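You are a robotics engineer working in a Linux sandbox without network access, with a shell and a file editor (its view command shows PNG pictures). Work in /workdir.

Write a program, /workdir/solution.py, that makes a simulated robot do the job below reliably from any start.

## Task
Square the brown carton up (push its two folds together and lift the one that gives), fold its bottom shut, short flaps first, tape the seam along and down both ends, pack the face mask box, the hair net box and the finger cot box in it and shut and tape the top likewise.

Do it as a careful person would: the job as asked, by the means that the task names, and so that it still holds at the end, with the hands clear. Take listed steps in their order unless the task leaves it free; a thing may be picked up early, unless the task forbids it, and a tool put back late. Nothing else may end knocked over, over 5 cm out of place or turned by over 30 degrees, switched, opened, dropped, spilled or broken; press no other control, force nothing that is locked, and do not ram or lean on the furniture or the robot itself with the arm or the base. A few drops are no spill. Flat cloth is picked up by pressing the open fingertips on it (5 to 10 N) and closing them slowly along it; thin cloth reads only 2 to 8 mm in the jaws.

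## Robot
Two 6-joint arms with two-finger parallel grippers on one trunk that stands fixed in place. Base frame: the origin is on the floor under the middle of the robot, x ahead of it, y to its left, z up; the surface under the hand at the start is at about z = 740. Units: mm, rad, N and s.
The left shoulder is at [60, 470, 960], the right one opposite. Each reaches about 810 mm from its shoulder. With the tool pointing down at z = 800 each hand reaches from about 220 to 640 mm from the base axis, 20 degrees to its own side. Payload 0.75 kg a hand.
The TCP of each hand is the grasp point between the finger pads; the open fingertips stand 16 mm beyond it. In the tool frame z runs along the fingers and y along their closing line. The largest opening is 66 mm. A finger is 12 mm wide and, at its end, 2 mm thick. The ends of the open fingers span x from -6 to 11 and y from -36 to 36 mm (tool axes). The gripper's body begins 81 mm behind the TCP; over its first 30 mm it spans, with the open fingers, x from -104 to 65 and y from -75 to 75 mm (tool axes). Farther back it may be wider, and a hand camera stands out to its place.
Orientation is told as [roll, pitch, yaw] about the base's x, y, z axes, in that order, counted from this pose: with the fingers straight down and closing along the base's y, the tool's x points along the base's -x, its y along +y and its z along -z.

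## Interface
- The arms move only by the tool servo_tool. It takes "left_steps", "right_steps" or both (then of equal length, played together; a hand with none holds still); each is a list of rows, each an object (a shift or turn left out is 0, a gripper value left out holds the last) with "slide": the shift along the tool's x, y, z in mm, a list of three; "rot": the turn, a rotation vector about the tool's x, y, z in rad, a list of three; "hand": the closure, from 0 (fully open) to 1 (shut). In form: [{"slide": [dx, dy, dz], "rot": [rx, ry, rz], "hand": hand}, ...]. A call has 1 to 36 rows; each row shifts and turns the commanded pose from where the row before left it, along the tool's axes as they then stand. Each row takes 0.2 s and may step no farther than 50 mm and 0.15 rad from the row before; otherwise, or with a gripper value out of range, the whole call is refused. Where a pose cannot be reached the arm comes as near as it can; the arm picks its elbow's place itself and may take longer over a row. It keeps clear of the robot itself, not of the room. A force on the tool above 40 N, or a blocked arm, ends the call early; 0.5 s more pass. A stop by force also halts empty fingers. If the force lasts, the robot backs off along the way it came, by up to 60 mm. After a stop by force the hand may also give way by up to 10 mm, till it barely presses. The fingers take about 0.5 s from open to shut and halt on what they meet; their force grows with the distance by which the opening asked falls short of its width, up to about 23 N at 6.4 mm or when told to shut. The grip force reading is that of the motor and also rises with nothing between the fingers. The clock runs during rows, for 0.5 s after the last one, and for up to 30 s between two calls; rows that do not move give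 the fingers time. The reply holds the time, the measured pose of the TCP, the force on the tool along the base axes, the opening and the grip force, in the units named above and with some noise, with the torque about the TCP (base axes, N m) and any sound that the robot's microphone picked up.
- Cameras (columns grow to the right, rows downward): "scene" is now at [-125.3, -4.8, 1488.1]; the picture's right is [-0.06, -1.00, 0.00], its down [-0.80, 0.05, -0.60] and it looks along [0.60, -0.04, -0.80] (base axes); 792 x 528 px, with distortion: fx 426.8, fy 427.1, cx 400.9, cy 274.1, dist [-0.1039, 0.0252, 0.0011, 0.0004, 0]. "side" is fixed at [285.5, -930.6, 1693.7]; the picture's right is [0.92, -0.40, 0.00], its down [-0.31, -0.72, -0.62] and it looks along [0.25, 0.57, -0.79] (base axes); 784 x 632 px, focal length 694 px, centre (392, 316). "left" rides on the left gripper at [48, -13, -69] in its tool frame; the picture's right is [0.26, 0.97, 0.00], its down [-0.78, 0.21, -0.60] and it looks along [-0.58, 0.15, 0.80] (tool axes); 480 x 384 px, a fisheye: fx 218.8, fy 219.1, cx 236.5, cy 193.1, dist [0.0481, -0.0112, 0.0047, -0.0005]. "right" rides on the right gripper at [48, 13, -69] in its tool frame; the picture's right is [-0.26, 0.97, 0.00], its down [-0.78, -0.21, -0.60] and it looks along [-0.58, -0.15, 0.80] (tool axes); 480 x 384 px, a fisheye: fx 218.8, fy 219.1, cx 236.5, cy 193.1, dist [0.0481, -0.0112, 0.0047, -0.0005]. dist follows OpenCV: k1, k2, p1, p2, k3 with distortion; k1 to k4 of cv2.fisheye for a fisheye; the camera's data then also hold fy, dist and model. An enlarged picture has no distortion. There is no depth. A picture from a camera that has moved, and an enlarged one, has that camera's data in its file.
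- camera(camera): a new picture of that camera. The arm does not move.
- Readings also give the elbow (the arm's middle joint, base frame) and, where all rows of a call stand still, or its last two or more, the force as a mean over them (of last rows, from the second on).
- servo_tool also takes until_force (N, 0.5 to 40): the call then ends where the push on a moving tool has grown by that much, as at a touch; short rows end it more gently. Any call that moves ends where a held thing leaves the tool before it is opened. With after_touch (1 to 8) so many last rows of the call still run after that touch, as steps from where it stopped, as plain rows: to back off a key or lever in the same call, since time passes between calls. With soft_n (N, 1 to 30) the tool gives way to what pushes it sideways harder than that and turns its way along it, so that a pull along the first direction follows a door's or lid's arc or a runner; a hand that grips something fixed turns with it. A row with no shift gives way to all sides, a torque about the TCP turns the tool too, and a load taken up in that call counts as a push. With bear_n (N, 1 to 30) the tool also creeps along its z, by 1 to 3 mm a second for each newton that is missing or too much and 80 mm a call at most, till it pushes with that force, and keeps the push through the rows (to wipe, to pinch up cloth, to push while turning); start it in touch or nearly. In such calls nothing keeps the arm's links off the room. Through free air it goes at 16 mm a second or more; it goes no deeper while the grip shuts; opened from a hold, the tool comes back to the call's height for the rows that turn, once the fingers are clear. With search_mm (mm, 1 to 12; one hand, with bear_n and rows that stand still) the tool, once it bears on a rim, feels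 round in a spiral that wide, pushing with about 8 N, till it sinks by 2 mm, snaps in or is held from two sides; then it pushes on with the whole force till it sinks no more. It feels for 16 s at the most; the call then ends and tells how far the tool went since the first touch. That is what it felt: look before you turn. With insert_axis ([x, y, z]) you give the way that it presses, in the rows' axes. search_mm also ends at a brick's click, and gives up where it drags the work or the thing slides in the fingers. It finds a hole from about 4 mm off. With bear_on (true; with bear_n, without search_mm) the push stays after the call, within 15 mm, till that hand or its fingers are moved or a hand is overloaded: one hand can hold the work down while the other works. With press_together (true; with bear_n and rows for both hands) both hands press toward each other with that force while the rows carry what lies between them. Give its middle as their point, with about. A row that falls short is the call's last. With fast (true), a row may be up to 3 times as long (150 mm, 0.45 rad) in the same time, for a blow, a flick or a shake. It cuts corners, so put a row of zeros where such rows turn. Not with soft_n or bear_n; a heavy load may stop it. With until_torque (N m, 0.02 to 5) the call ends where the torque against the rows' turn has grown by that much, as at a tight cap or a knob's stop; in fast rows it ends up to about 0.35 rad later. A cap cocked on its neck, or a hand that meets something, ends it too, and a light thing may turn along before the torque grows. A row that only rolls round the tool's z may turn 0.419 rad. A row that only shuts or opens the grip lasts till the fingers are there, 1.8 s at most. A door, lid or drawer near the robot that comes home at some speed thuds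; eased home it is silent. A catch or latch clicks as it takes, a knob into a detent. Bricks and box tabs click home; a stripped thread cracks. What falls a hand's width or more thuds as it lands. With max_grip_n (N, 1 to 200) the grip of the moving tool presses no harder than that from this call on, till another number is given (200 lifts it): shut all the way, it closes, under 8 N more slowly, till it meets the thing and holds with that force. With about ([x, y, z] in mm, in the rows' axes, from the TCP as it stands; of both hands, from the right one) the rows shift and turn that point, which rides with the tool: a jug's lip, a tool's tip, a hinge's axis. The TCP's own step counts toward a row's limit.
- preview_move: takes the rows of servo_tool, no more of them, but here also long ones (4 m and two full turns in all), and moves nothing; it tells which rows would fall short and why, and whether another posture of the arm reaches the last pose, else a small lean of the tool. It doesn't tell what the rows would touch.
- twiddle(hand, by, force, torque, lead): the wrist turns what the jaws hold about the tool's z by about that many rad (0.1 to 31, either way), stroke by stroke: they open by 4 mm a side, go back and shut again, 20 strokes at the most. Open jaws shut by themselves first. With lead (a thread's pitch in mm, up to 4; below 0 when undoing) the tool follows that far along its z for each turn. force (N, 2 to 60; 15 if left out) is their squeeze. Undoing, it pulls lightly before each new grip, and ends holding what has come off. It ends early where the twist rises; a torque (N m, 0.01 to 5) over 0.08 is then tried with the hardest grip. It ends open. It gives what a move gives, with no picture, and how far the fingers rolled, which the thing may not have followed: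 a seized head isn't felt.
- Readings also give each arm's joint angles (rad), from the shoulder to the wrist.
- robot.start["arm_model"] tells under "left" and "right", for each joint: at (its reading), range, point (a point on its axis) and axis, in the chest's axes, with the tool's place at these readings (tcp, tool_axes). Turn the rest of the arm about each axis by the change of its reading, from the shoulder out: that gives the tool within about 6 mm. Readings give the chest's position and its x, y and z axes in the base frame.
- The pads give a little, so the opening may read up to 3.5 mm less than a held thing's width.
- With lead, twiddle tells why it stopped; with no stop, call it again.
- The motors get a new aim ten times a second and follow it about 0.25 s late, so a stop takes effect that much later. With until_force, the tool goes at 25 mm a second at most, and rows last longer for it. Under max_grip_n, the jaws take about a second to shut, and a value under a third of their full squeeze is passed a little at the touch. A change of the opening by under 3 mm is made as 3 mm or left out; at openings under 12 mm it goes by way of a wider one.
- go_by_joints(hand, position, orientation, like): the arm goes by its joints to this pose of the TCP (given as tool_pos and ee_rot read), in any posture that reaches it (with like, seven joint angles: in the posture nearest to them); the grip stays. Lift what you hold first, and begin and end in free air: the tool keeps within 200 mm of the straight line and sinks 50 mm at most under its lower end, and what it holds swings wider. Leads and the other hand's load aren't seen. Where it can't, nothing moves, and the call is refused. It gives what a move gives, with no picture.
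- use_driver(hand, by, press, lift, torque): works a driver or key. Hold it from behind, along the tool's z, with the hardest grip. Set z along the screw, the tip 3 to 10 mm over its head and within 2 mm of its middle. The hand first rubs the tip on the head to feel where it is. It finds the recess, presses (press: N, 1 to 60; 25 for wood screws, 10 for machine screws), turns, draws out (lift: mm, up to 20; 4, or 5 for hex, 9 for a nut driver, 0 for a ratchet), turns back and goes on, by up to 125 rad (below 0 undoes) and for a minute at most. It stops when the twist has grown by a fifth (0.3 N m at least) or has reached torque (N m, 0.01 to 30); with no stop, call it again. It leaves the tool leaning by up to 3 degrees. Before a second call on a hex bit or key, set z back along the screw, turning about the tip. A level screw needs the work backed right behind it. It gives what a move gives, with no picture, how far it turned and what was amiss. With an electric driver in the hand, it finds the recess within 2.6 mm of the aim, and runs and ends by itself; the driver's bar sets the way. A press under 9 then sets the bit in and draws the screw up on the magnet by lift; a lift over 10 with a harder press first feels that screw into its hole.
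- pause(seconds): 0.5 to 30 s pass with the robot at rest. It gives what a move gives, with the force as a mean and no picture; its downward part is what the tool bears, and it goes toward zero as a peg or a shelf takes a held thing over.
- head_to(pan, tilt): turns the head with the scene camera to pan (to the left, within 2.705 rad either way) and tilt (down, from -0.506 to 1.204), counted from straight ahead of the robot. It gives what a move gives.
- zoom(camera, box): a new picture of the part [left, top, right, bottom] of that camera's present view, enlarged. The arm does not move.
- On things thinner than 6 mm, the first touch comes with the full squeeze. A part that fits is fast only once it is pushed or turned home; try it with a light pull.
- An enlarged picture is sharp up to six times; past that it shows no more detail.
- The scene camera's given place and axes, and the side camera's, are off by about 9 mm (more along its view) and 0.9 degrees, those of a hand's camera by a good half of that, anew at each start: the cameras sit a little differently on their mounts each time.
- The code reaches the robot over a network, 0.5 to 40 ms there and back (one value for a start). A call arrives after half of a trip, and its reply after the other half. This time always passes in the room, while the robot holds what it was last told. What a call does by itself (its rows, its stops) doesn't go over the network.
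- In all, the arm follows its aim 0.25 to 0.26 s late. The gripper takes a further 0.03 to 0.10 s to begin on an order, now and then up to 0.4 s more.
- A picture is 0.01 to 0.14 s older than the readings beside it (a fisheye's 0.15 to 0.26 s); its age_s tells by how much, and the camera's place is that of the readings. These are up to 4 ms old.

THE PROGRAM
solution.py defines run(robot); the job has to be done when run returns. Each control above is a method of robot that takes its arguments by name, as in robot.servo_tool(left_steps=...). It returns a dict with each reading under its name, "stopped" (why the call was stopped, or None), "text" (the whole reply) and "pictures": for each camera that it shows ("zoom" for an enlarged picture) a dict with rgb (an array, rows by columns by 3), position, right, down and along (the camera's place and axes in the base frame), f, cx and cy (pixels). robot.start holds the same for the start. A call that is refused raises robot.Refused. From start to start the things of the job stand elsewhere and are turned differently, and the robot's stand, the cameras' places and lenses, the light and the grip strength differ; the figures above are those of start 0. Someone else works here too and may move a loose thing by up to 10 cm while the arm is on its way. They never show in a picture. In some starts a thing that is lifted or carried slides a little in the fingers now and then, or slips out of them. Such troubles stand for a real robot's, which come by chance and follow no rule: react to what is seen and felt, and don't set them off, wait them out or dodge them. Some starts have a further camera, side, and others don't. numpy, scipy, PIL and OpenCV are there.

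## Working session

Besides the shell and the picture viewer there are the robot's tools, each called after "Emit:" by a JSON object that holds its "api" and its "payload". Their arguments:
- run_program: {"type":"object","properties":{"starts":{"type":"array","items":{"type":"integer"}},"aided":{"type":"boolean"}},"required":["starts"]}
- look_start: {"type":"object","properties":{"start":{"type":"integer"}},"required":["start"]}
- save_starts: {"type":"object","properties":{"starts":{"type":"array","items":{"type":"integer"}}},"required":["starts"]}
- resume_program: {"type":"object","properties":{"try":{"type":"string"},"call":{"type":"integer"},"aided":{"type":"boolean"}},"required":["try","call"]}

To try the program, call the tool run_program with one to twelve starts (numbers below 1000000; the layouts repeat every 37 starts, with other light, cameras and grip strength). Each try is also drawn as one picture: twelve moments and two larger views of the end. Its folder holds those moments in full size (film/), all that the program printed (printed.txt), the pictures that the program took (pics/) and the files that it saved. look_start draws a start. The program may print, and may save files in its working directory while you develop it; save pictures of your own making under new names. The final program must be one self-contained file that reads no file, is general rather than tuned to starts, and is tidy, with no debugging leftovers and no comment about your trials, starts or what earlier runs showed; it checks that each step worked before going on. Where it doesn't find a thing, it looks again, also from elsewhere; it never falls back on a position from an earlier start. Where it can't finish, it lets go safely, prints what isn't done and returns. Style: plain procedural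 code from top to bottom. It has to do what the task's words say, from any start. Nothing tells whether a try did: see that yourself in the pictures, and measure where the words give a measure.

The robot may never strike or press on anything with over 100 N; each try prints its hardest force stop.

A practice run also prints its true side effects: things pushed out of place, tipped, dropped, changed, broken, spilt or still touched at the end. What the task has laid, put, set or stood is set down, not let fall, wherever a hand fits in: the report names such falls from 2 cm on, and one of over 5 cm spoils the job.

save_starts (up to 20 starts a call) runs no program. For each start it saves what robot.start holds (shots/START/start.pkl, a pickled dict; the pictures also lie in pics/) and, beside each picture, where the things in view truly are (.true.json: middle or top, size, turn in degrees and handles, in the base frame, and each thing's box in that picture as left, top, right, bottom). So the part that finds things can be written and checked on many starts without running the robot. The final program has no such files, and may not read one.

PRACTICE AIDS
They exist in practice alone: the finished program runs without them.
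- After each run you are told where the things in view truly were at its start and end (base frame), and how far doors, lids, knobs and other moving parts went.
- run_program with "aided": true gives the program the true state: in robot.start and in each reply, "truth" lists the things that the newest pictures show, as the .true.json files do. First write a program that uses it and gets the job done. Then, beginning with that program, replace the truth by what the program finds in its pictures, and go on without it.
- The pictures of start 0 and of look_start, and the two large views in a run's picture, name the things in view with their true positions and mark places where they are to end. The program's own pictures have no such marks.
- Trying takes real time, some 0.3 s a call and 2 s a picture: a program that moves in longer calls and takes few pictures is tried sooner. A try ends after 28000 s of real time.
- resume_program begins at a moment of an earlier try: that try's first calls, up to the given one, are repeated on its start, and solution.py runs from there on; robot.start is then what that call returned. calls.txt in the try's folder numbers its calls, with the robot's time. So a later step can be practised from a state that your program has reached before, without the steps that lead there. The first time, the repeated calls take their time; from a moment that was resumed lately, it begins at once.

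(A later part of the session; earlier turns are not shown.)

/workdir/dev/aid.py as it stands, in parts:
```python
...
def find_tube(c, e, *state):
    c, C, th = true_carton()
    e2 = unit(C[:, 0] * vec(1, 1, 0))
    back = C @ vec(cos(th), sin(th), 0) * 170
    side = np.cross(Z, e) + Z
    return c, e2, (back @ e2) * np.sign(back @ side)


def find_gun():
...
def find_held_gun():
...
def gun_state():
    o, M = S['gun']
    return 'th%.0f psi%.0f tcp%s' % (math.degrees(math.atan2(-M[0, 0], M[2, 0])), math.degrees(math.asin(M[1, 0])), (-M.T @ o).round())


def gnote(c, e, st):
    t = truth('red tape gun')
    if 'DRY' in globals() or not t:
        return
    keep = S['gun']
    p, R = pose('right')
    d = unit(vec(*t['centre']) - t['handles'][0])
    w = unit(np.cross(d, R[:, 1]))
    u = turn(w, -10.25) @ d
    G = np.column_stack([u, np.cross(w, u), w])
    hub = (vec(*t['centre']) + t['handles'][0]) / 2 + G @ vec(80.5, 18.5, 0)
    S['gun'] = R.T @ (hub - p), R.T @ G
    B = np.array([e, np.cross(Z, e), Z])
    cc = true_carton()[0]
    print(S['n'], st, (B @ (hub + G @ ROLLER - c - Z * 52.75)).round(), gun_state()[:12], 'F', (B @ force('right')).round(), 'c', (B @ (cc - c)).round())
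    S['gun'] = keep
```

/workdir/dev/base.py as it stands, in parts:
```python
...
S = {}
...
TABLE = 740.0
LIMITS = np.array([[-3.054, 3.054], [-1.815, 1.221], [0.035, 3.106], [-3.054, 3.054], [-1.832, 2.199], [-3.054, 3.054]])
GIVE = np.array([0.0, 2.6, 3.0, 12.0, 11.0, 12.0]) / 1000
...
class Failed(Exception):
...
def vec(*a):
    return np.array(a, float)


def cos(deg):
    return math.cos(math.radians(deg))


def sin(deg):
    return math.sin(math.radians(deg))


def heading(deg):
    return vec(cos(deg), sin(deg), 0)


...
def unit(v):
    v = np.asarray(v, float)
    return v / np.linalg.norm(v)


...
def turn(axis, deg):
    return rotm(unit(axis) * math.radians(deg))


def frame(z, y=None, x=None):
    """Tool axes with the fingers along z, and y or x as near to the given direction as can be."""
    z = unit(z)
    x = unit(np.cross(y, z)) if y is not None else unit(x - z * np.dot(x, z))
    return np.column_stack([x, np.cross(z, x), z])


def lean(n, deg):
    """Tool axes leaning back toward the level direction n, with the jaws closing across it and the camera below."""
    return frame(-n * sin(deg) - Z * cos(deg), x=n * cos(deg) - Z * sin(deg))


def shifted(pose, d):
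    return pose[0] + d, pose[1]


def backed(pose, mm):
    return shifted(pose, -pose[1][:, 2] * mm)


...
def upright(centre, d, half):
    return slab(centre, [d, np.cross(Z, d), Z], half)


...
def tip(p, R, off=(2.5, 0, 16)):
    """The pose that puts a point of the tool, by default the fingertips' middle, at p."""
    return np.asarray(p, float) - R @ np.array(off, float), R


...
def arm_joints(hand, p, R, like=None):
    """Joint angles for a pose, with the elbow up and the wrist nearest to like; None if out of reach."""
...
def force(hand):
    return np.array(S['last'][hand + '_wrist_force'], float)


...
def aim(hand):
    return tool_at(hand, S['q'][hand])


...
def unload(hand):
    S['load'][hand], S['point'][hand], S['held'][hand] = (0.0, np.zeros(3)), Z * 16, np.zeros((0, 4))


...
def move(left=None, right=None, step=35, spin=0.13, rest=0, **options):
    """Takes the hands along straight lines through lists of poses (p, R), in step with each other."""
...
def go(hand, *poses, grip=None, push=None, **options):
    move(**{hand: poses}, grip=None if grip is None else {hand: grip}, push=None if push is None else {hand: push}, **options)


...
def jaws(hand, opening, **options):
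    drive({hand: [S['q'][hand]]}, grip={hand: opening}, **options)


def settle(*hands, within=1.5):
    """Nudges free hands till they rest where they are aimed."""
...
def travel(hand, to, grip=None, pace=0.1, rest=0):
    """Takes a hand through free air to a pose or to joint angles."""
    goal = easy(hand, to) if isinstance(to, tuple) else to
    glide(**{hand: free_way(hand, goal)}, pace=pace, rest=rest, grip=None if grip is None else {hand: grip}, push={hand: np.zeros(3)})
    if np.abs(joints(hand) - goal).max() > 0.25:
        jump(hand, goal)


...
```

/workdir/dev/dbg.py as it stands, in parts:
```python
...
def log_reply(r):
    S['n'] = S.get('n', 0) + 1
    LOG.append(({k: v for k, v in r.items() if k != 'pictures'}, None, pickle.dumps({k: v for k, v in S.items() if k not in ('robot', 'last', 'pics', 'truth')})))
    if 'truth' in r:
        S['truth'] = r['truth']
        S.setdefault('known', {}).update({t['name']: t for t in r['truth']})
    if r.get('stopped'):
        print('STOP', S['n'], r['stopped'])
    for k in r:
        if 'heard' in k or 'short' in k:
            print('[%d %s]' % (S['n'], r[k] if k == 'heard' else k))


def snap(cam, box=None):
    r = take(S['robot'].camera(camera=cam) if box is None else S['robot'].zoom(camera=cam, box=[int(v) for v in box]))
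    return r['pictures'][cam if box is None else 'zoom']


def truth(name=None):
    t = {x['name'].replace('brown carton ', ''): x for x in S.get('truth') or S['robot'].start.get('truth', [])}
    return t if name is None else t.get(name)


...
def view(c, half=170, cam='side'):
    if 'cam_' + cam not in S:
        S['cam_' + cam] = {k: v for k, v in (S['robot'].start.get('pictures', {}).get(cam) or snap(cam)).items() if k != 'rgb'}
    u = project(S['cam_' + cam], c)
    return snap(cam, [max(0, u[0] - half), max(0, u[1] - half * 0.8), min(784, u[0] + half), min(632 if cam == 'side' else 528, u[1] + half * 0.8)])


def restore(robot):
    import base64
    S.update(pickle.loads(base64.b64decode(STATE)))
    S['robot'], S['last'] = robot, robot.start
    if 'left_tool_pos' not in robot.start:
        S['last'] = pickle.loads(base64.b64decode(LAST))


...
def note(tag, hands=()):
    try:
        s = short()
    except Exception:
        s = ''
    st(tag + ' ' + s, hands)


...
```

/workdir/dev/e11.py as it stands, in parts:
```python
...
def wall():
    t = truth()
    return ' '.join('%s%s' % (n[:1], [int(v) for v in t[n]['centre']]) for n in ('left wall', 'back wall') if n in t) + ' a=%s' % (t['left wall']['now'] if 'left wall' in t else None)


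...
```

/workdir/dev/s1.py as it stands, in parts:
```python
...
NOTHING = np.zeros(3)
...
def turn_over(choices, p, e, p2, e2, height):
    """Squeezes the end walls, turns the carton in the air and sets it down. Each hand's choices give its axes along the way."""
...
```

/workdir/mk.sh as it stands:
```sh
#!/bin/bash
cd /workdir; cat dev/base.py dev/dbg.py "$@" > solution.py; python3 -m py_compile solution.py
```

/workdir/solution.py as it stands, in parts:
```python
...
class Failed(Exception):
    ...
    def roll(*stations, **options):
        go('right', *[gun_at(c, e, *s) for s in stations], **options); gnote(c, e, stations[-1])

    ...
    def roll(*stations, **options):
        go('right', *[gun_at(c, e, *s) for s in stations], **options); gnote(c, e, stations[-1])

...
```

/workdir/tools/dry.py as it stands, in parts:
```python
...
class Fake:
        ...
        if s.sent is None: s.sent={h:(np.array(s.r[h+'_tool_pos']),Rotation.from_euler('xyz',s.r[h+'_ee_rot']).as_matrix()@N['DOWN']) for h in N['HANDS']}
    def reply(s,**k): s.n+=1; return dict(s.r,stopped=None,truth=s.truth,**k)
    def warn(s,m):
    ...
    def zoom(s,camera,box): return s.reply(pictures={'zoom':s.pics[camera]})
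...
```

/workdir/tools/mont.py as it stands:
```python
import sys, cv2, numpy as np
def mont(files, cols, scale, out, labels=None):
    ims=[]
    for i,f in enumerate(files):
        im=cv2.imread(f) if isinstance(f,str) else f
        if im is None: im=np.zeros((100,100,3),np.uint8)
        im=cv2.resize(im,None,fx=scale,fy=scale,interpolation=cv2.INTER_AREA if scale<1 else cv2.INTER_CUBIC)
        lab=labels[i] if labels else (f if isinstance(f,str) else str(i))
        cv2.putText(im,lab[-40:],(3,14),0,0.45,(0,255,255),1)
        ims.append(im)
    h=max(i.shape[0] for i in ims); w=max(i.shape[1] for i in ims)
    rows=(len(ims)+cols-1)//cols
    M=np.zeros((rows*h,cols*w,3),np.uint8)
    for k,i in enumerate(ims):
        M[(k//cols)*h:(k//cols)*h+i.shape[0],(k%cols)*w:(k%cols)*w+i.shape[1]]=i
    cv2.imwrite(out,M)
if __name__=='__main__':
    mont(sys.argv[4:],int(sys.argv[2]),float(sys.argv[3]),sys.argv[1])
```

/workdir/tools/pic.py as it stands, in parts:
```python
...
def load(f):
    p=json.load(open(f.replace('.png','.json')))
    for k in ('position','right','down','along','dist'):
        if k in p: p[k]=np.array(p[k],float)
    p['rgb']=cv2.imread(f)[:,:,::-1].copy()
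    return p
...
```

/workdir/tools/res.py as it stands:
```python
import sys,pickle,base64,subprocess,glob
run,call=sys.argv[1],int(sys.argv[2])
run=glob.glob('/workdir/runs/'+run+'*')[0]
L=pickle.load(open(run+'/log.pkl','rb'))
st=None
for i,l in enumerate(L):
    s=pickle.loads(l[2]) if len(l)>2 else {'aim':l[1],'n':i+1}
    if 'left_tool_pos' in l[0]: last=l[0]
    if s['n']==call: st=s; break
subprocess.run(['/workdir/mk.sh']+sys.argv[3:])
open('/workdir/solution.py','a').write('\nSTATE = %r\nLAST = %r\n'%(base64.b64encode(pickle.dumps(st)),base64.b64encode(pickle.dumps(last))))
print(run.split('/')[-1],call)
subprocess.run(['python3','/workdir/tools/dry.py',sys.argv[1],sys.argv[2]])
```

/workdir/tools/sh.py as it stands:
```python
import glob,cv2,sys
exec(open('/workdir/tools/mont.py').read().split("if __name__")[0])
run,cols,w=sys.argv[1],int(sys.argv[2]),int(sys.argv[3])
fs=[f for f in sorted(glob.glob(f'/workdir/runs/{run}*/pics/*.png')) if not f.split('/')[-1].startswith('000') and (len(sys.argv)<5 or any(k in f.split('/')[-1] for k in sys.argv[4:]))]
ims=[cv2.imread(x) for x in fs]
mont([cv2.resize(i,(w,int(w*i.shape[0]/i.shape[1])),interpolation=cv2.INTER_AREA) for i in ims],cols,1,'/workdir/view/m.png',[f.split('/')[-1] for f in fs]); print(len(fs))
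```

Emit:
{"api": "resume_program", "payload": {"try": "runs/065_start11", "call": 144, "aided": true}}

```text
start 11: the program ran to its end; ended at 249 s after 9 calls; force stops 0; side effects: carton back bottom is still touched; carton front bottom is still touched; tape gun is still touched; picture: runs/067_start11/film.png
truly, at the start (base frame, mm): brown carton middle [353.0, -135.0, 742.0], turned -90.0 degrees; face mask box middle [528.0, 151.0, 765.0], turned -90.0 degrees; brown carton inside top [308.0, -135.0, 828.0], turned -90.0 degrees; hair net box middle [440.0, 151.0, 763.0], turned -90.0 degrees; finger cot box middle [354.0, 151.0, 761.0], turned -90.0 degrees; order tray middle [440.0, 151.0, 745.0], turned -90.0 degrees; brown carton back wall middle [353.0, -305.0, 752.0], turned to 178.0 degrees (shut 90.0, open 0.0); brown carton left wall middle [353.0, -100.0, 749.0], turned to 2.0 degrees (shut 90.0, open 0.0); brown carton back top flap middle [447.0, -305.0, 752.0], turned to 0.0 degrees (shut 90.0, open 0.0); brown carton back bottom flap middle [259.0, -305.0, 752.0], turned to 0.0 degrees (shut 90.0, open 0.0); brown carton right wall middle [353.0, -340.0, 745.0], turned to 2.0 degrees (shut 90.0, open 0.0); brown carton front top flap middle [447.0, -135.0, 742.0], turned to 0.0 degrees (shut 90.0, open 0.0); brown carton front bottom flap middle [259.0, -135.0, 742.0], turned to 0.0 degrees (shut 90.0, open 0.0); brown carton left top flap middle [443.0, -100.0, 749.0], turned to 0.0 degrees (shut 90.0, open 0.0); brown carton left bottom flap middle [263.0, -100.0, 749.0], turned to 0.0 degrees (shut 90.0, open 0.0); brown carton right top flap middle [443.0, -340.0, 745.0], turned to -0.0 degrees (shut 90.0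, open 0.0)
truly, at the end (base frame, mm): brown carton middle [303.0, -244.0, 876.0], turned -67.0 degrees; face mask box middle [528.0, 151.0, 765.0], turned -90.0 degrees; brown carton inside top [382.0, -210.0, 921.0], turned -67.0 degrees; hair net box middle [440.0, 151.0, 763.0], turned -90.0 degrees; finger cot box middle [354.0, 151.0, 761.0], turned -90.0 degrees; brown carton left bottom flap middle [351.0, -141.0, 923.0], turned to 90.0 degrees (shut 90.0, open 0.0); brown carton left wall middle [335.0, -101.0, 876.0], turned to 87.7 degrees (shut 90.0, open 0.0); brown carton back bottom flap middle [425.0, -199.0, 927.0], turned to 90.3 degrees (shut 90.0, open 0.0); brown carton front bottom flap middle [342.0, -227.0, 927.0], turned to 90.3 degrees (shut 90.0, open 0.0); red tape gun middle [480.0, -434.0, 1147.0], turned 110.0 degrees; brown carton back wall middle [464.0, -181.0, 876.0], turned to 92.3 degrees (shut 90.0, open 0.0); brown carton left top flap middle [335.0, -101.0, 787.0], turned to 0.0 degrees (shut 90.0, open 0.0); brown carton right bottom flap middle [416.0, -284.0, 923.0], turned to 90.0 degrees (shut 90.0, open 0.0); brown carton back top flap middle [465.0, -181.0, 783.0], turned to -0.2 degrees (shut 90.0, open 0.0); brown carton front top flap middle [303.0, -244.0, 783.0], turned to 0.8 degrees (shut 90.0, open 0.0); brown carton right wall middle [432.0, -325.0, 876.0], turned to 87.7 degrees (shut 90.0, open 0.0)
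truly, parts that move: brown carton back wall turns from 90 (shut) to 0 (open) degrees: 178 at the start, 92.3 to 178 on the way, 92.3 at the end; brown carton left wall turns from 90 (shut) to 0 (open) degrees: 2 at the start, 2 to 87.7 on the way, 87.7 at the end; brown carton back top flap turns from 90 (shut) to 0 (open) degrees: 0 at the start, -0.5 to 0 on the way, -0.2 at the end; brown carton back bottom flap turns from 90 (shut) to 0 (open) degrees: 0 at the start, 0 to 90.3 on the way, 90.3 at the end; brown carton right wall turns from 90 (shut) to 0 (open) degrees: 2 at the start, 2 to 87.7 on the way, 87.7 at the end; brown carton front top flap turns from 90 (shut) to 0 (open) degrees: 0 at the start, 0 to 1.1 on the way, 0.8 at the end; brown carton front bottom flap turns from 90 (shut) to 0 (open) degrees: 0 at the start, 0 to 90.3 on the way, 90.3 at the end; brown carton left top flap turns from 90 (shut) to 0 (open) degrees: 0 at the start, 0 to 0 on the way, 0 at the end
145 (160, -32, 80) [160.  -1. -36.] th-39 psi0 t F [-6. -4. -3.] c [0. 0. 0.]
   T [-0.59, -0.21, -0.05][146 snap, rip]
146 (133, -32, 80) [138.   1. -44.] th-39 psi-2  F [11.  4. -6.] c [-0.  1. -0.]
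   T [-0.74, -0.21, 0.1]147 (133, -20, 80) [138.   2. -37.] th-39 psi-2  F [ 3. -1. -8.] c [-0.  1. -0.]
   T [-0.96, -0.41, -0.15]148 (133, -10, 80) [138.   2. -27.] th-38 psi-2  F [ 3. -0. -8.] c [-0.  1. -0.]
   T [-0.94, -0.31, -0.07]149 (133, 0, 80) [138.   2. -17.] th-38 psi-2  F [ 3. -1. -9.] c [-0.  1. -0.]
   T [-0.94, -0.31, -0.14]150 (133, 8, 80) [137.   2. -10.] th-39 psi-2  F [ 3. -1. -8.] c [-0.  1. -0.]
   T [-0.94, -0.3, -0.1]151 (165, 0, 80) [168.   5. -12.] th-38 psi-2  F [-7. -4. -3.] c [-0.  1. -0.]
   T [-0.49, -0.29, -0.08][152 snap]
152 (230, 80, 20) [244.   3.  71.] th-39 psi-3  F [ 1. -1. -8.] c [-0.  1. -0.]
   T [-0.18, -0.17, 0.04]
```

```bash
cd /workdir; python3 - <<'E'
import cv2,glob
fs=sorted(glob.glob('runs/067_start11/pics/*zoom.png'))+sorted(glob.glob('runs/066_start11/pics/*zoom.png'))
exec(open('/workdir/tools/mont.py').read().split("if __name__")[0])
ims=[cv2.imread(x) for x in fs]
mont([cv2.resize(i,(500,400),interpolation=cv2.INTER_AREA) for i in ims],3,1,'/workdir/view/m.png',fs)
E
```

```text
(no output)
```

View /workdir/view/m.png

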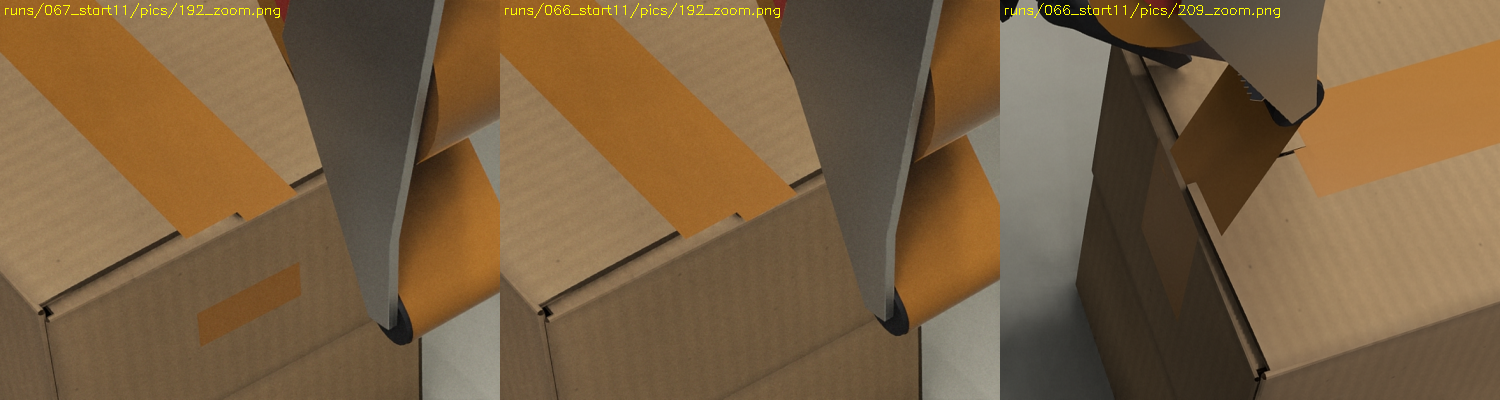

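```bash
cd /workdir
cat > dev/s3.py <<'E'

# ---------------------------------------------------------------- the tape gun

ROLLER, BALANCE, PIVOT = vec(105, -57, 0), vec(-60, -12, 0), vec(0, 0, 8)
GUN = vec((0, 0, 0, 62), (60, -40, 0, 36), (105, -50, 0, 30), (-70, -27, 0, 20))


def hold_gun(hub, axes):
    """Notes where the gun is in the right hand's own frame."""
    S['gun'] = hub, axes
    S['load']['right'], S['point']['right'] = (0.45, hub + axes @ BALANCE), hub + axes @ ROLLER
    S['held']['right'] = np.column_stack([hub + GUN[:, :3] @ axes.T, GUN[:, 3]])


def gripped_at(spot, deg):
    """The gun's place in the hand with the pads on a spot of the handle and the fingers at deg to it."""
    axes = lean(-X, 90 - deg).T
    return PIVOT - axes @ spot, axes


def over_gun(hub, u, spot, dip, deg):
    """The hand's pose when the gun, gripped so, points down by dip with its nose on the table."""
    v, nose = np.cross(Z, u), vec(117, 0, -29)
    G = turn(v, dip) @ np.column_stack([u, v, Z])
    return tip(hub + u * (117 - 1.2 * min(dip, 45)) - Z * 29 + G @ (spot - nose), lean(-u, 90 - deg - dip), PIVOT)


def take_gun(hub, u):
    """Lifts the gun by its handle so lightly that it swings nose down, then grips it hard."""
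    spot = vec(-110, -27, 1)
    at = over_gun(hub, u, spot, 0, 72)
    travel('right', backed(at, 90), grip=56)
    go('right', backed(at, 45))
    settle('right')
    go('right', at, step=10, rest=1)
    settle('right')
    jaws('right', 0, max_grip_n=8); note('gripped', ['right'])
    del S['things']['gun']
    hold_gun(*gripped_at(spot, 40))
    go('right', *[over_gun(hub, u, spot, dip, 72 - dip * 1.15) for dip in (15, 30, 45, 60, 75)], step=12)
    hold_gun(*gripped_at(spot - X * 14, -44))
    p, R = aim('right')
    go('right', (p + Z * 50, R), (p + Z * 50, lean(-u, 52)), step=12, spin=0.06, rest=2)
    jaws('right', 0, max_grip_n=200); note('hard', ['right'])
    find_held_gun()


def put_gun(hub, u):
    """Stands the gun on its nose where it lay and lowers it on its side."""
    origin, axes = S['gun']
    spot, deg = axes.T @ (PIVOT - origin), math.degrees(math.atan2(-axes[0, 0], axes[2, 0]))
    go('right', shifted(over_gun(hub, u, spot, 80, deg), Z * 90), shifted(over_gun(hub, u, spot, 66, deg), Z * 25), step=25, spin=0.08)
    go('right', over_gun(hub, u, spot, 66, deg), step=6); note('nose', ['right'])
    unload('right')
    go('right', *[over_gun(hub, u, spot, dip, np.interp(dip, (0, 66), (66, deg))) for dip in (55, 45, 30, 15, 5)], step=12, spin=0.08)
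    go('right', shifted(over_gun(hub, u, spot, 0, 66), -Z * 2), step=5, rest=2); note('laid', ['right'])
    jaws('right', 56)
    go('right', backed(aim('right'), 90), step=15)


def gun_at(c, e, s, h, dip):
    """The right hand's pose with the roller s along the seam and h above it, the handle leaning ahead by dip."""
    u, w = -Z * cos(dip) - e * sin(dip), np.cross(Z, e)
    G = np.column_stack([u, np.cross(w, u), w])
    R = G @ S['gun'][1].T
    return c + e * s + Z * (52.75 + h) - G @ ROLLER - R @ S['gun'][0], R


def stroke(c, e, start, end, dip, push, rips):
    """Rolls tape from start to end, and again with more force until enough of it was heard to rip off the roll."""
    off = -unit(vec(push @ e, push[2])) * 24
    S['heard'] = []
    for more in (1, 1.3, 1.6):
        go('right', gun_at(c, e, *(start + off), dip), step=12, rest=1); gnote(c, e, start + off)
        go('right', gun_at(c, e, *start, dip), step=6, rest=2, push=push * more); gnote(c, e, start)
        go('right', gun_at(c, e, *end, dip), step=7, rest=1); gnote(c, e, end)
        laid = ' '.join(S['heard']).split('snap')[-1].count('rip')
        go('right', gun_at(c, e, *(end + off), dip), step=8, push=NOTHING)
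        if laid >= rips:
            return
    raise Failed('the tape does not stick')


def brace(c, e):
    """Moves the left fingertips from the seam to the near corner of the back flap and presses there."""
    a = np.cross(Z, e)
    at = tip(c - e * 88 + a * 64 + Z * 55, lean(-e * cos(40) + a * sin(40), 50))
    go('left', shifted(aim('left'), Z * 30), step=8, push=NOTHING); note('L up')
    go('left', shifted(at, Z * 25), grip=32)
    settle('left')
    go('left', at, step=6, rest=2, push=-Z * 16); note('brace', ['left'])


def tape_seam(c, e):
    """Tacks the flaps with a short strip, then lays one strip up the left wall, along the seam and down the right wall."""
    def carry(*stations, **options):
        go('right', *[gun_at(c, e, *s) for s in stations], **{'step': 25, 'spin': 0.08, **options})

    carry((240, 50, 20), (-35, 55, 45), rest=2)
    find_held_gun()
    stroke(c, e, vec(-40, 4), vec(95, 4), 45, -Z * 5, 4)
    carry((60, 130, 30))
    brace(c, e)
    carry((-100, 70, 0), (-165, 45, -8), rest=2)
    find_held_gun()
    carry((-165, -30, -8), step=15)
    stroke(c, e, vec(-124, -32), vec(-124, -2), -8, e * 7.5, 2)
    carry((-155, -2, -8), (-150, 34, 0), step=12)
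    stroke(c, e, vec(-104, 11), vec(126, 11), 10, -Z * 5, 8)
    carry((130, 42, 30), (145, 42, 80), step=20, rest=2)
    find_held_gun()
    carry((160, 25, 80), step=12)
    stroke(c, e, vec(134, -6), vec(134, -44), 80, -e * 5, 2)
    carry((240, -10, 50), (260, 40, 20), step=20)
    go('left', shifted(aim('left'), Z * 40), step=10, push=NOTHING)
E
cat > dev/t2.py <<'E'

def test(robot):
    restore(robot)
    c, e, _ = find_tube(vec(380, -180, 830), heading(-68))
    hub, u = find_gun()
    take_gun(hub, u)
    tape_seam(c, e)
    find_held_gun()
    put_gun(hub, u)
    view(c + Z * 50, 130); view(c + Z * 50, 130, 'scene'); print(truth('red tape gun'))
E
python3 tools/res.py 063 118 dev/aid.py dev/s1.py dev/s2.py dev/s3.py dev/t2.py
```

```text
FAILED the tape does not stick
dry ok 21 calls 56 s
063_start11 118
```

```bash
cd /workdir; python3 - <<'E'
s=open('tools/dry.py').read()
s=s.replace("return dict(s.r,stopped=None,truth=s.truth,**k)","return dict(s.r,stopped=None,truth=s.truth,heard=', '.join(['rip']*9),**k)")
open('tools/dry.py','w').write(s)
s=open('dev/dbg.py').read()
s=s.replace("        if 'heard' in k or 'short' in k:\n            print('[%d %s]' % (S['n'], r[k] if k == 'heard' else k))","        if 'heard' in k or 'short' in k:\n            print('[%s]' % (r[k] if k == 'heard' else k), end='')")
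open('dev/dbg.py','w').write(s)
s=open('dev/aid.py').read()
s=s.replace("print(S['n'], st, (B @ (hub + G @ ROLLER - c - Z * 52.75)).round(), gun_state()[:12], 'F', (B @ force('right')).round(), 'c', (B @ (cc - c)).round())",
"print(S['n'], *np.round(st).astype(int), '>', *(B @ (hub + G @ ROLLER - c - Z * 52.75)).round().astype(int), gun_state().split(' tcp')[0], 'c', *(B @ (cc - c)).round().astype(int)[:2])")
open('dev/aid.py','w').write(s)
E
python3 tools/res.py 063 118 dev/aid.py dev/s1.py dev/s2.py dev/s3.py dev/t2.py
```

```text
dry ok 47 calls 98 s
063_start11 118
```

Emit:
{"api": "resume_program", "payload": {"try": "runs/063_start11", "call": 118, "aided": true}}

```text
start 11: the program ran to its end; ended at 289 s after 40 calls; force stops 0; side effects: carton back bottom is still touched; tape gun is still touched; picture: runs/068_start11/film.png
truly, at the start (base frame, mm): brown carton middle [353.0, -135.0, 742.0], turned -90.0 degrees; face mask box middle [528.0, 151.0, 765.0], turned -90.0 degrees; brown carton inside top [308.0, -135.0, 828.0], turned -90.0 degrees; hair net box middle [440.0, 151.0, 763.0], turned -90.0 degrees; finger cot box middle [354.0, 151.0, 761.0], turned -90.0 degrees; order tray middle [440.0, 151.0, 745.0], turned -90.0 degrees; brown carton back wall middle [353.0, -305.0, 752.0], turned to 178.0 degrees (shut 90.0, open 0.0); brown carton left wall middle [353.0, -100.0, 749.0], turned to 2.0 degrees (shut 90.0, open 0.0); brown carton back top flap middle [447.0, -305.0, 752.0], turned to 0.0 degrees (shut 90.0, open 0.0); brown carton back bottom flap middle [259.0, -305.0, 752.0], turned to 0.0 degrees (shut 90.0, open 0.0); brown carton right wall middle [353.0, -340.0, 745.0], turned to 2.0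 degrees (shut 90.0, open 0.0); brown carton front top flap middle [447.0, -135.0, 742.0], turned to 0.0 degrees (shut 90.0, open 0.0); brown carton front bottom flap middle [259.0, -135.0, 742.0], turned to 0.0 degrees (shut 90.0, open 0.0); brown carton left top flap middle [443.0, -100.0, 749.0], turned to 0.0 degrees (shut 90.0, open 0.0); brown carton left bottom flap middle [263.0, -100.0, 749.0], turned to 0.0 degrees (shut 90.0, open 0.0); brown carton right top flap middle [443.0, -340.0, 745.0], turned to -0.0 degrees (shut 90.0, open 0.0)
truly, at the end (base frame, mm): brown carton middle [304.0, -244.0, 876.0], turned -67.0 degrees; face mask box middle [528.0, 151.0, 765.0], turned -90.0 degrees; brown carton inside top [383.0, -210.0, 921.0], turned -67.0 degrees; hair net box middle [440.0, 151.0, 763.0], turned -90.0 degrees; finger cot box middle [354.0, 151.0, 761.0], turned -90.0 degrees; brown carton left bottom flap middle [352.0, -141.0, 923.0], turned to 90.0 degrees (shut 90.0, open 0.0); brown carton left wall middle [336.0, -101.0, 876.0], turned to 87.7 degrees (shut 90.0, open 0.0); brown carton back bottom flap middle [426.0, -198.0, 927.0], turned to 90.3 degrees (shut 90.0, open 0.0); brown carton back wall middle [465.0, -181.0, 876.0], turned to 92.3 degrees (shut 90.0, open 0.0); red tape gun middle [421.0, -310.0, 1099.0], turned 120.0 degrees; brown carton front bottom flap middle [343.0, -227.0, 927.0], turned to 90.3 degrees (shut 90.0, open 0.0); brown carton left top flap middle [336.0, -101.0, 787.0], turned to 0.0 degrees (shut 90.0, open 0.0); brown carton right bottom flap middle [417.0, -284.0, 923.0], turned to 90.0 degrees (shut 90.0, open 0.0); brown carton right wall middle [433.0, -324.0, 876.0], turned to 87.7 degrees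 (shut 90.0, open 0.0); brown carton front top flap middle [304.0, -244.0, 783.0], turned to 0.2 degrees (shut 90.0, open 0.0); brown carton right top flap middle [433.0, -324.0, 787.0], turned to -0.0 degrees (shut 90.0, open 0.0)
truly, parts that move: brown carton back wall turns from 90 (shut) to 0 (open) degrees: 178 at the start, 92.2 to 178 on the way, 92.3 at the end; brown carton left wall turns from 90 (shut) to 0 (open) degrees: 2 at the start, 2 to 87.8 on the way, 87.7 at the end; brown carton back top flap turns from 90 (shut) to 0 (open) degrees: 0 at the start, 0 to 0 on the way, 0 at the end; brown carton back bottom flap turns from 90 (shut) to 0 (open) degrees: 0 at the start, 0 to 90.3 on the way, 90.3 at the end; brown carton right wall turns from 90 (shut) to 0 (open) degrees: 2 at the start, 2 to 87.8 on the way, 87.7 at the end; brown carton front top flap turns from 90 (shut) to 0 (open) degrees: 0 at the start, -0.3 to 2 on the way, 0.2 at the end; brown carton front bottom flap turns from 90 (shut) to 0 (open) degrees: 0 at the start, 0 to 90.3 on the way, 90.3 at the end; brown carton left top flap turns from 90 (shut) to 0 (open) degrees: 0 at the start, 0 to 0 on the way, 0 at the end
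122 gripped c[382 -214 876] yaw-67 sh88 B90/90/90/90 T0/-0/2/- | r p[295 -568 777] e[1 -1 -1] r0.1 F[-3 0 1] w22
125 hard c[382 -214 876] yaw-67 sh88 B90/90/90/90 T0/-0/2/- | r p[437 -567 1021] e[1 0 -3] r0.5 F[4 -1 -4] w22
gun th-45 psi0 tcp[-130.  -25.   -7.]
gun th-46 psi0 tcp[-132.  -27.   -7.]
129 -40 28 > -35 2 23 th-45 psi0 c 0 0
[rip]130 -40 4 > -49 7 15 th-46 psi2 c 0 1
[rip, rip, rip, rip]131 95 4 > 76 4 17 th-45 psi4 c 0 1
[snap]134 L up c[383 -213 876] yaw-67 sh88 B90/90/90/90 T0/-0/1/-
138 brace c[383 -213 876] yaw-67 sh88 B90/90/90/90 T0/-0/1/- | l p[410 -97 946] e[1 1 3] r0.7 F[2 -2 18] w32
gun th-45 psi-0 tcp[-135.  -30.   -6.]
142 -148 -32 > -149 -2 -38 th-45 psi-0 c 0 1
[rip]143 -124 -32 > -138 0 -45 th-45 psi5 c 0 1
[rip]144 -124 -2 > -139 1 -13 th-45 psi6 c 0 1
147 -104 35 > -108 3 29 th-44 psi1 c 0 1
[rip]148 -104 11 > -110 3 15 th-45 psi1 c 0 2
[rip, rip, rip, rip, rip, rip]149 126 11 > 115 6 15 th-45 psi1 c 0 2
[snap]151 -104 35 > -104 -2 23 th-45 psi-0 c 0 2
[rip]152 -104 11 > -105 1 15 th-47 psi-0 c 0 2
[rip, rip, rip, rip, rip]153 126 11 > 110 0 15 th-47 psi1 c 0 2
[snap]155 -104 35 > -105 -5 24 th-46 psi1 c 0 2
[rip]156 -104 11 > -109 0 15 th-47 psi1 c 0 3
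[rip, rip, rip, rip, rip, rip]157 126 11 > 105 1 15 th-46 psi2 c 0 3
FAILED the tape does not stick
```

```bash
cd /workdir; ls runs/068_start11/film runs/068_start11/pics; python3 - <<'E'
import pickle
for l in pickle.load(open('runs/068_start11/log.pkl','rb')):
    r=l[0]; n=pickle.loads(l[2])['n']
    if n in (131,149,153): print(n,[x for x in r['text'].split('\n') if 'rip' in x and 'grip' not in x])
import cv2,glob
fs=sorted(glob.glob('runs/068_start11/film/*'))
ims=[cv2.imread(f) for f in fs[6:12]]
print(ims[0].shape)
exec(open('/workdir/tools/mont.py').read().split("if __name__")[0])
mont([cv2.resize(i[int(i.shape[0]*.25):int(i.shape[0]*.75),int(i.shape[1]*.5):int(i.shape[1]*.9)],(480,400)) for i in ims],3,1,'/workdir/view/m.png',[f[-12:] for f in fs[6:12]])
E
```

```text
runs/068_start11/film:
00_185s.png
01_195s.png
02_205s.png
03_210s.png
04_214s.png
05_227s.png
06_227s.png
07_237s.png
08_250s.png
09_263s.png
10_279s.png
11_289s.png

runs/068_start11/pics:
160_scene.json
160_scene.png
162_scene.json
162_scene.png
175_scene.json
175_scene.png
131 ['heard: rip, rip, rip, rip']
149 ['heard: rip, rip, rip, rip, rip, rip']
153 ['heard: rip, rip, rip, rip, rip']
(400, 640, 3)
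```

View /workdir/view/m.png

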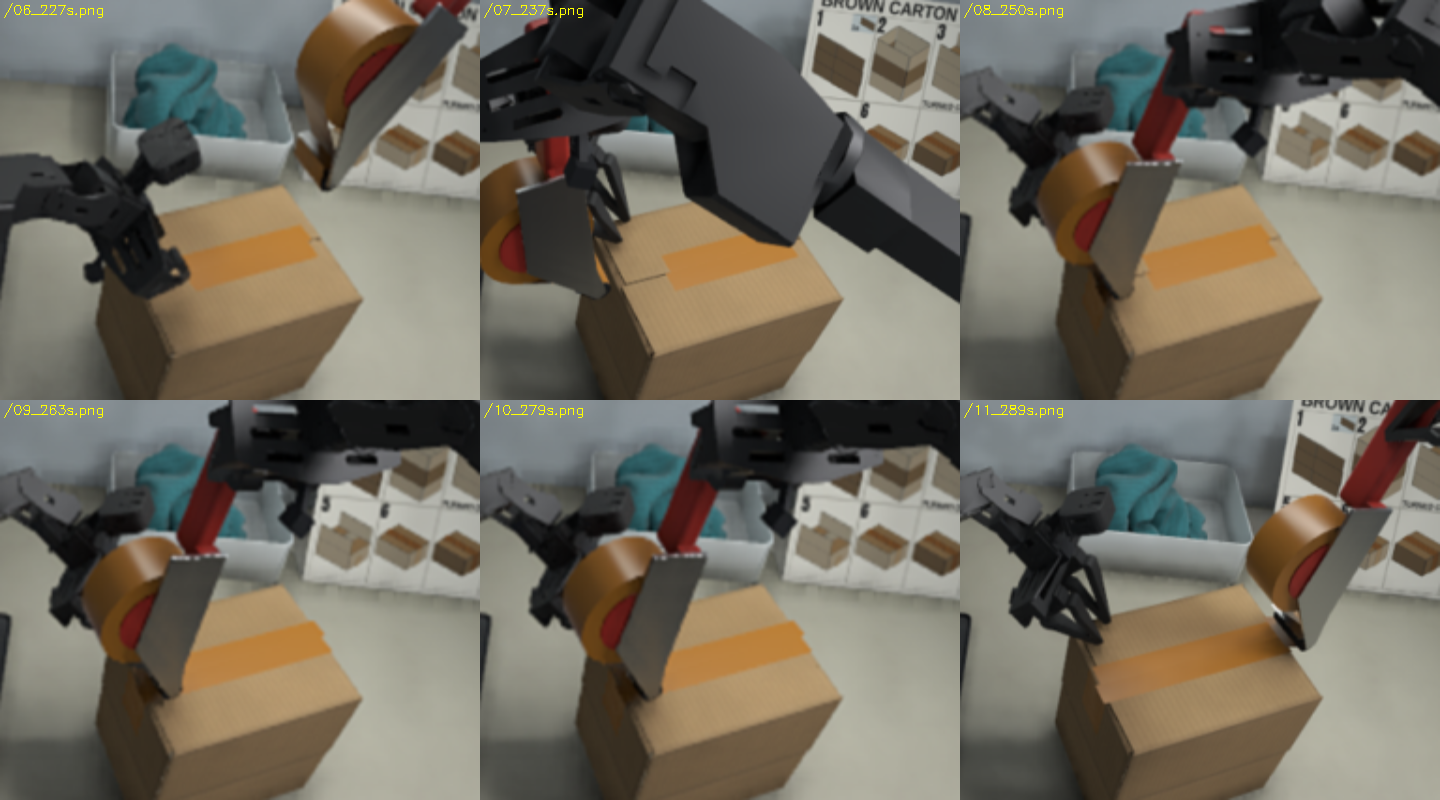

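```bash
cd /workdir; sed -i "s/go('right', gun_at(c, e, \*end, dip), step=7, rest=1)/go('right', gun_at(c, e, *end, dip), step=4, rest=1)/" dev/s3.py
cat > dev/t2.py <<'E'

def test(robot):
    restore(robot)
    c, e, _ = find_tube(vec(380, -180, 830), heading(-68))
    def carry(*stations, **options):
        go('right', *[gun_at(c, e, *s) for s in stations], **{'step': 25, 'spin': 0.08, **options})
    stroke(c, e, vec(-104, 11), vec(126, 11), 10, -Z * 5, 8)
    carry((130, 42, 30), (145, 42, 80), step=20, rest=2)
    find_held_gun()
    carry((160, 25, 80), step=12)
    stroke(c, e, vec(134, -6), vec(134, -44), 80, -e * 5, 2)
    carry((240, -10, 50), (260, 40, 20), step=20)
    go('left', shifted(aim('left'), Z * 40), step=10, push=NOTHING)
    find_held_gun()
    put_gun(*find_gun())
    view(c + Z * 50, 130); view(c + Z * 50, 130, 'scene'); print(truth('red tape gun'))
E
sed -i "s/put_gun(\*find_gun())/put_gun(vec(406.5, -540, 769), X)/" dev/t2.py
python3 tools/res.py 068 146 dev/aid.py dev/s1.py dev/s2.py dev/s3.py dev/t2.py
```

```text
dry ok 22 calls 49 s
068_start11 146
```

Emit:
{"api": "resume_program", "payload": {"try": "runs/068_start11", "call": 146, "aided": true}}

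```text
start 11: the program ran to its end; ended at 296 s after 24 calls; force stops 0; side effects: none; picture: runs/069_start11/film.png
truly, at the start (base frame, mm): brown carton middle [353.0, -135.0, 742.0], turned -90.0 degrees; face mask box middle [528.0, 151.0, 765.0], turned -90.0 degrees; brown carton inside top [308.0, -135.0, 828.0], turned -90.0 degrees; hair net box middle [440.0, 151.0, 763.0], turned -90.0 degrees; finger cot box middle [354.0, 151.0, 761.0], turned -90.0 degrees; order tray middle [440.0, 151.0, 745.0], turned -90.0 degrees; brown carton back wall middle [353.0, -305.0, 752.0], turned to 178.0 degrees (shut 90.0, open 0.0); brown carton left wall middle [353.0, -100.0, 749.0], turned to 2.0 degrees (shut 90.0, open 0.0); brown carton back top flap middle [447.0, -305.0, 752.0], turned to 0.0 degrees (shut 90.0, open 0.0); brown carton back bottom flap middle [259.0, -305.0, 752.0], turned to 0.0 degrees (shut 90.0, open 0.0); brown carton right wall middle [353.0, -340.0, 745.0], turned to 2.0 degrees (shut 90.0, open 0.0); brown carton front top flap middle [447.0, -135.0, 742.0], turned to 0.0 degrees (shut 90.0, open 0.0); brown carton front bottom flap middle [259.0, -135.0, 742.0], turned to 0.0 degrees (shut 90.0, open 0.0); brown carton left top flap middle [443.0, -100.0, 749.0], turned to 0.0 degrees (shut 90.0, open 0.0); brown carton left bottom flap middle [263.0, -100.0, 749.0], turned to 0.0 degrees (shut 90.0, open 0.0); brown carton right top flap middle [443.0, -340.0, 745.0], turned to -0.0 degrees (shut 90.0, open 0.0)
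truly, at the end (base frame, mm): brown carton middle [295.0, -238.0, 876.0], turned -69.0 degrees; face mask box middle [528.0, 151.0, 765.0], turned -90.0 degrees; brown carton inside top [376.0, -207.0, 921.0], turned -69.0 degrees; hair net box middle [440.0, 151.0, 763.0], turned -90.0 degrees; finger cot box middle [354.0, 151.0, 761.0], turned -90.0 degrees; brown carton left bottom flap middle [348.0, -137.0, 923.0], turned to 90.0 degrees (shut 90.0, open 0.0); brown carton back bottom flap middle [419.0, -198.0, 927.0], turned to 90.2 degrees (shut 90.0, open 0.0); brown carton left wall middle [335.0, -96.0, 876.0], turned to 87.7 degrees (shut 90.0, open 0.0); brown carton back wall middle [460.0, -183.0, 876.0], turned to 92.3 degrees (shut 90.0, open 0.0); brown carton front bottom flap middle [335.0, -223.0, 927.0], turned to 90.2 degrees (shut 90.0, open 0.0); brown carton right bottom flap middle [406.0, -284.0, 923.0], turned to 90.0 degrees (shut 90.0, open 0.0); red tape gun middle [362.0, -555.0, 769.0], turned 0.0 degrees; brown carton left top flap middle [335.0, -96.0, 787.0], turned to 0.0 degrees (shut 90.0, open 0.0); brown carton back top flap middle [460.0, -183.0, 783.0], turned to 0.5 degrees (shut 90.0, open 0.0); brown carton right wall middle [420.0, -325.0, 876.0], turned to 87.7 degrees (shut 90.0, open 0.0); brown carton front top flap middle [295.0, -238.0, 783.0], turned to 0.5 degrees (shut 90.0, open 0.0)
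truly, parts that move: brown carton back wall turns from 90 (shut) to 0 (open) degrees: 178 at the start, 92.2 to 178 on the way, 92.3 at the end; brown carton left wall turns from 90 (shut) to 0 (open) degrees: 2 at the start, 2 to 87.8 on the way, 87.7 at the end; brown carton back top flap turns from 90 (shut) to 0 (open) degrees: 0 at the start, 0 to 0.5 on the way, 0.5 at the end; brown carton back bottom flap turns from 90 (shut) to 0 (open) degrees: 0 at the start, 0 to 90.3 on the way, 90.2 at the end; brown carton right wall turns from 90 (shut) to 0 (open) degrees: 2 at the start, 2 to 87.8 on the way, 87.7 at the end; brown carton front top flap turns from 90 (shut) to 0 (open) degrees: 0 at the start, 0 to 2 on the way, 0.5 at the end; brown carton front bottom flap turns from 90 (shut) to 0 (open) degrees: 0 at the start, 0 to 90.3 on the way, 90.2 at the end; brown carton left top flap turns from 90 (shut) to 0 (open) degrees: 0 at the start, 0 to 0 on the way, 0 at the end
147 -104 35 > -110 4 23 th-45 psi1 c 0 0
[rip]148 -104 11 > -113 5 15 th-46 psi1 c 0 1
[rip, rip, rip, rip, rip][rip, rip, rip, rip]150 126 11 > 109 2 15 th-47 psi1 c 0 1
gun th-46 psi-0 tcp[-142.  -27.   -5.]
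155 158 -6 > 159 -1 -5 th-46 psi-0 c 0 1
[rip]156 134 -6 > 135 -1 -21 th-46 psi-3 c -4 -3
[rip]157 134 -44 > 134 -1 -55 th-46 psi-3 c -5 -4
[snap]gun th-45 psi-3 tcp[-147.  -25.   -6.]
163 nose c[377 -211 876] yaw-70 sh88 B90/90/90/90 T0/-0/0/- | r p[384 -567 992] e[0 -3 2] r0.2 F[0 -1 -2] w22
165 laid c[377 -211 876] yaw-70 sh88 B90/90/90/90 T0/-0/0/- | r p[258 -565 794] e[-5 -1 20] r2.5 F[-4 3 1] w22
{'name': 'red tape gun', 'centre': [362.0, -555.0, 769.0], 'size': [307.0, 125.0, 58.0], 'yaw': 0.0, 'tilt': 0, 'foot_top_z': [740.0, 798.0], 'handles': [[269.0, -572.0, 769.0]]}
```

```bash
cd /workdir; python3 - <<'E'
import pickle
for l in pickle.load(open('runs/069_start11/log.pkl','rb')):
    r=l[0]; n=pickle.loads(l[2])['n']
    g=[t for t in r.get('truth',[]) if 'gun' in t['name']]
    if n>=161: print(n,r.get('right_tool_pos'),r.get('right_wrist_force'),r.get('right_ft_torque'),r.get('right_grip_width'),r.get('heard'),g and (g[0]['centre'],g[0]['handles'],g[0]['tilt'],g[0]['foot_top_z']))
E
python3 tools/sh.py 069 2 600 zoom
```

```text
161 None None None None None ([491.0, -463.0, 1104.0], [[508.0, -504.0, 1188.0]], 91, [939.0, 1270.0])
162 [385.2, -564.5, 1014.4] [0.9, 0.0, -1.4] [-0.14, 0.31, -0.03] 21.8 None ([430.0, -552.0, 912.0], [[398.0, -568.0, 1000.0]], 70, [757.0, 1067.0])
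163 [384.4, -565.8, 991.6] [0.2, -0.8, -1.5] [-0.14, 0.28, -0.05] 21.8 None ([430.0, -554.0, 889.0], [[398.0, -570.0, 977.0]], 70, [735.0, 1044.0])
164 [257.6, -564.0, 799.9] [-3.8, 1.6, 1.0] [-0.13, -0.29, 0.01] 21.8 None ([363.0, -550.0, 781.0], [[270.0, -566.0, 789.0]], 5, [739.0, 824.0])
165 [258.3, -564.0, 793.3] [-3.6, 2.8, 1.3] [-0.13, -0.23, 0.12] 21.8 None ([363.0, -550.0, 777.0], [[270.0, -567.0, 783.0]], 3, [739.0, 815.0])
166 [258.5, -564.8, 793.1] [-2.5, 1.3, 2.0] [0.04, -0.05, 0.07] 55.8 None ([362.0, -555.0, 769.0], [[269.0, -572.0, 769.0]], 0, [740.0, 798.0])
167 [219.1, -564.6, 873.3] [0.2, 0.7, -3.1] [-0.07, -0.01, -0.02] 55.8 None ([362.0, -555.0, 769.0], [[269.0, -572.0, 769.0]], 0, [740.0, 798.0])
168 None None None None None ([362.0, -555.0, 769.0], [[269.0, -572.0, 769.0]], 0, [740.0, 798.0])
169 None None None None None ([362.0, -555.0, 769.0], [[269.0, -572.0, 769.0]], 0, [740.0, 798.0])
170 None None None None None ([362.0, -555.0, 769.0], [[269.0, -572.0, 769.0]], 0, [740.0, 798.0])
2
```

View /workdir/view/m.png

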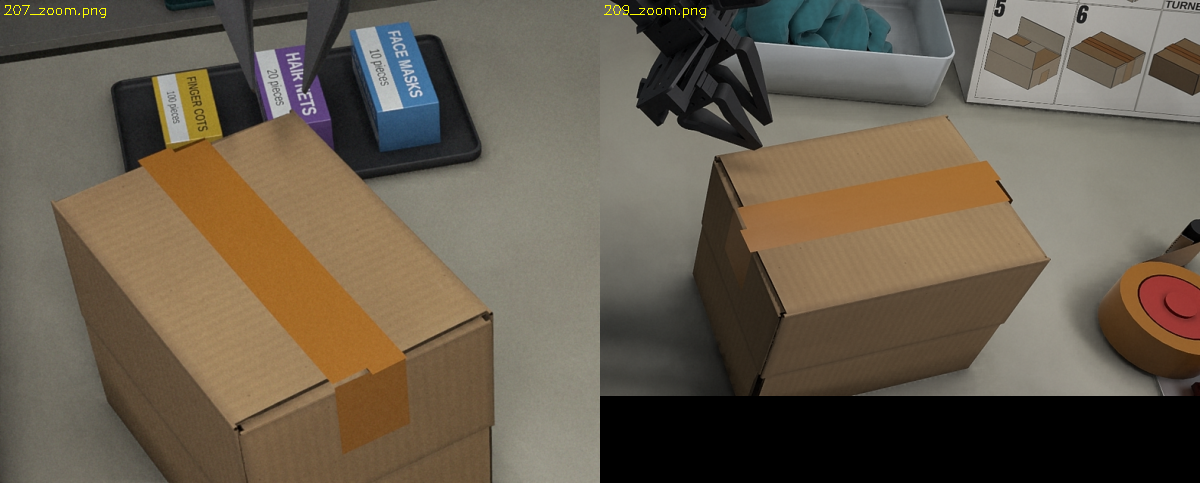

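```bash
cd /workdir; python3 - <<'E'
import pickle,numpy as np
np.set_printoptions(precision=3,suppress=True)
exec(open('dev/base.py').read())
for l in pickle.load(open('runs/069_start11/log.pkl','rb')):
    r=l[0]; s=pickle.loads(l[2]); n=s['n']
    if n in(163,164,165,166,167): print(n,np.delete(r['right_joint angles'],2),arm_joints('right',*s['sent']['right'],s['q']['right']),s['sent']['right'][0], [x for x in r['text'].split('\n') if ':' not in x[:22] or 'allow' in x or 'short' in x])
E
```

```text
163 [-0.614 -0.384  2.67   1.962  0.628 -2.224] [-0.603 -0.386  2.672  2.003  0.64  -2.251] [ 387.036 -563.579  996.395] ["right joints allow a turn about the tool's z of: [5.236, -0.698]"]
164 [-0.737 -0.037  2.859  1.684  0.323 -2.302] [-0.717 -0.023  2.847  1.754  0.317 -2.357] [ 263.483 -566.042  799.492] ["right joints allow a turn about the tool's z of: [0.698, -0.524]"]
165 [-0.719  0.002  2.85   1.768  0.309 -2.379] [-0.658  0.121  2.815  2.056  0.29  -2.624] [ 266.654 -565.676  775.103] ["right hand out of reach, approached as far as the arm can: row 2 (row 2: the arm would meet the robot's body; short by 4.0 mm and 0.0 rad)", "right joints allow a turn about the tool's z of: [0.698, 0.0]"]
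166 [-0.717  0.005  2.848  1.772  0.307 -2.379] [-0.658  0.121  2.815  2.056  0.29  -2.624] [ 266.654 -565.676  775.103] ["right joints allow a turn about the tool's z of: [0.698, 0.0]"]
167 [-0.937 -0.564  2.833  0.602  0.691 -1.306] [-0.839 -0.471  2.824  0.591  0.565 -1.238] [ 229.149 -569.216  860.967] ["right joints allow a turn about the tool's z of: [3.142, -1.745]"]
```

```bash
cd /workdir
python3 - <<'E'
s=open('dev/base.py').read()
s=s.replace("[0.035, 3.106]","[0.035, 2.82]")
open('dev/base.py','w').write(s)
s=open('dev/dbg.py').read()
s=s.replace("    if r.get('stopped'):","    for x in r.get('text', '').split('\\n'):\n        if 'out of reach' in x:\n            print('REACH', S['n'], x[:5], x[x.find('(row'):][:70])\n    if r.get('stopped'):")
open('dev/dbg.py','w').write(s)
s=open('dev/s3.py').read()
s=s.replace("at = over_gun(hub, u, spot, 0, 72)","at = over_gun(hub, u, spot, 0, 85)").replace("72 - dip * 1.15","85 - dip * 1.3").replace("(0, 66), (66, deg)","(0, 66), (88, deg)").replace("over_gun(hub, u, spot, 0, 66)","over_gun(hub, u, spot, 0, 88)")
s=s.replace("vec(134, -6), vec(134, -44), 80, -e * 5","vec(136, -2), vec(136, -38), 80, -e * 4")
open('dev/s3.py','w').write(s)
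E
cat > dev/s4.py <<'E'

# ---------------------------------------------------------------- turning over and packing

def flip(c, e, c2, e2):
    """Turns the carton on its taped bottom: the right hand rolls it while it spins on the left fingertips."""
    def rolling(way):
        return lambda e, t: turn(e, way * 180 * (1 - t)) @ lean(e, 122 - 57 * t)

    def pivot(swing):
        return lambda e, t: lean(turn(Z, swing) @ -e, 64)

    S['things']['carton'] = upright(vec(*c[:2], TABLE), e, (126, 90, 190))
    move([aim('left')], [aim('right')], grip={'left': 0, 'right': 60})
    turn_over({'left': [pivot(-22), pivot(22), pivot(-32)], 'right': [rolling(-1), rolling(1)]}, c - Z * 31, e, c2 + Z * 31, e2, 915)
    S['things']['carton'] = upright(c2, e2, (126, 90, 140))
E
cat > dev/t2.py <<'E'

def test(robot):
    restore(robot)
    snap('scene'); find_gun()
    c, e, _ = find_tube(vec(380, -180, 830), heading(-68))
    flip(c, e, vec(383, -213, 793), heading(-67))
    view(c, 130); view(c, 130, 'scene')
E
python3 tools/res.py 069 167 dev/aid.py dev/s1.py dev/s2.py dev/s3.py dev/s4.py dev/t2.py
```

```text
dry ok 1 calls 0 s
069_start11 167
```

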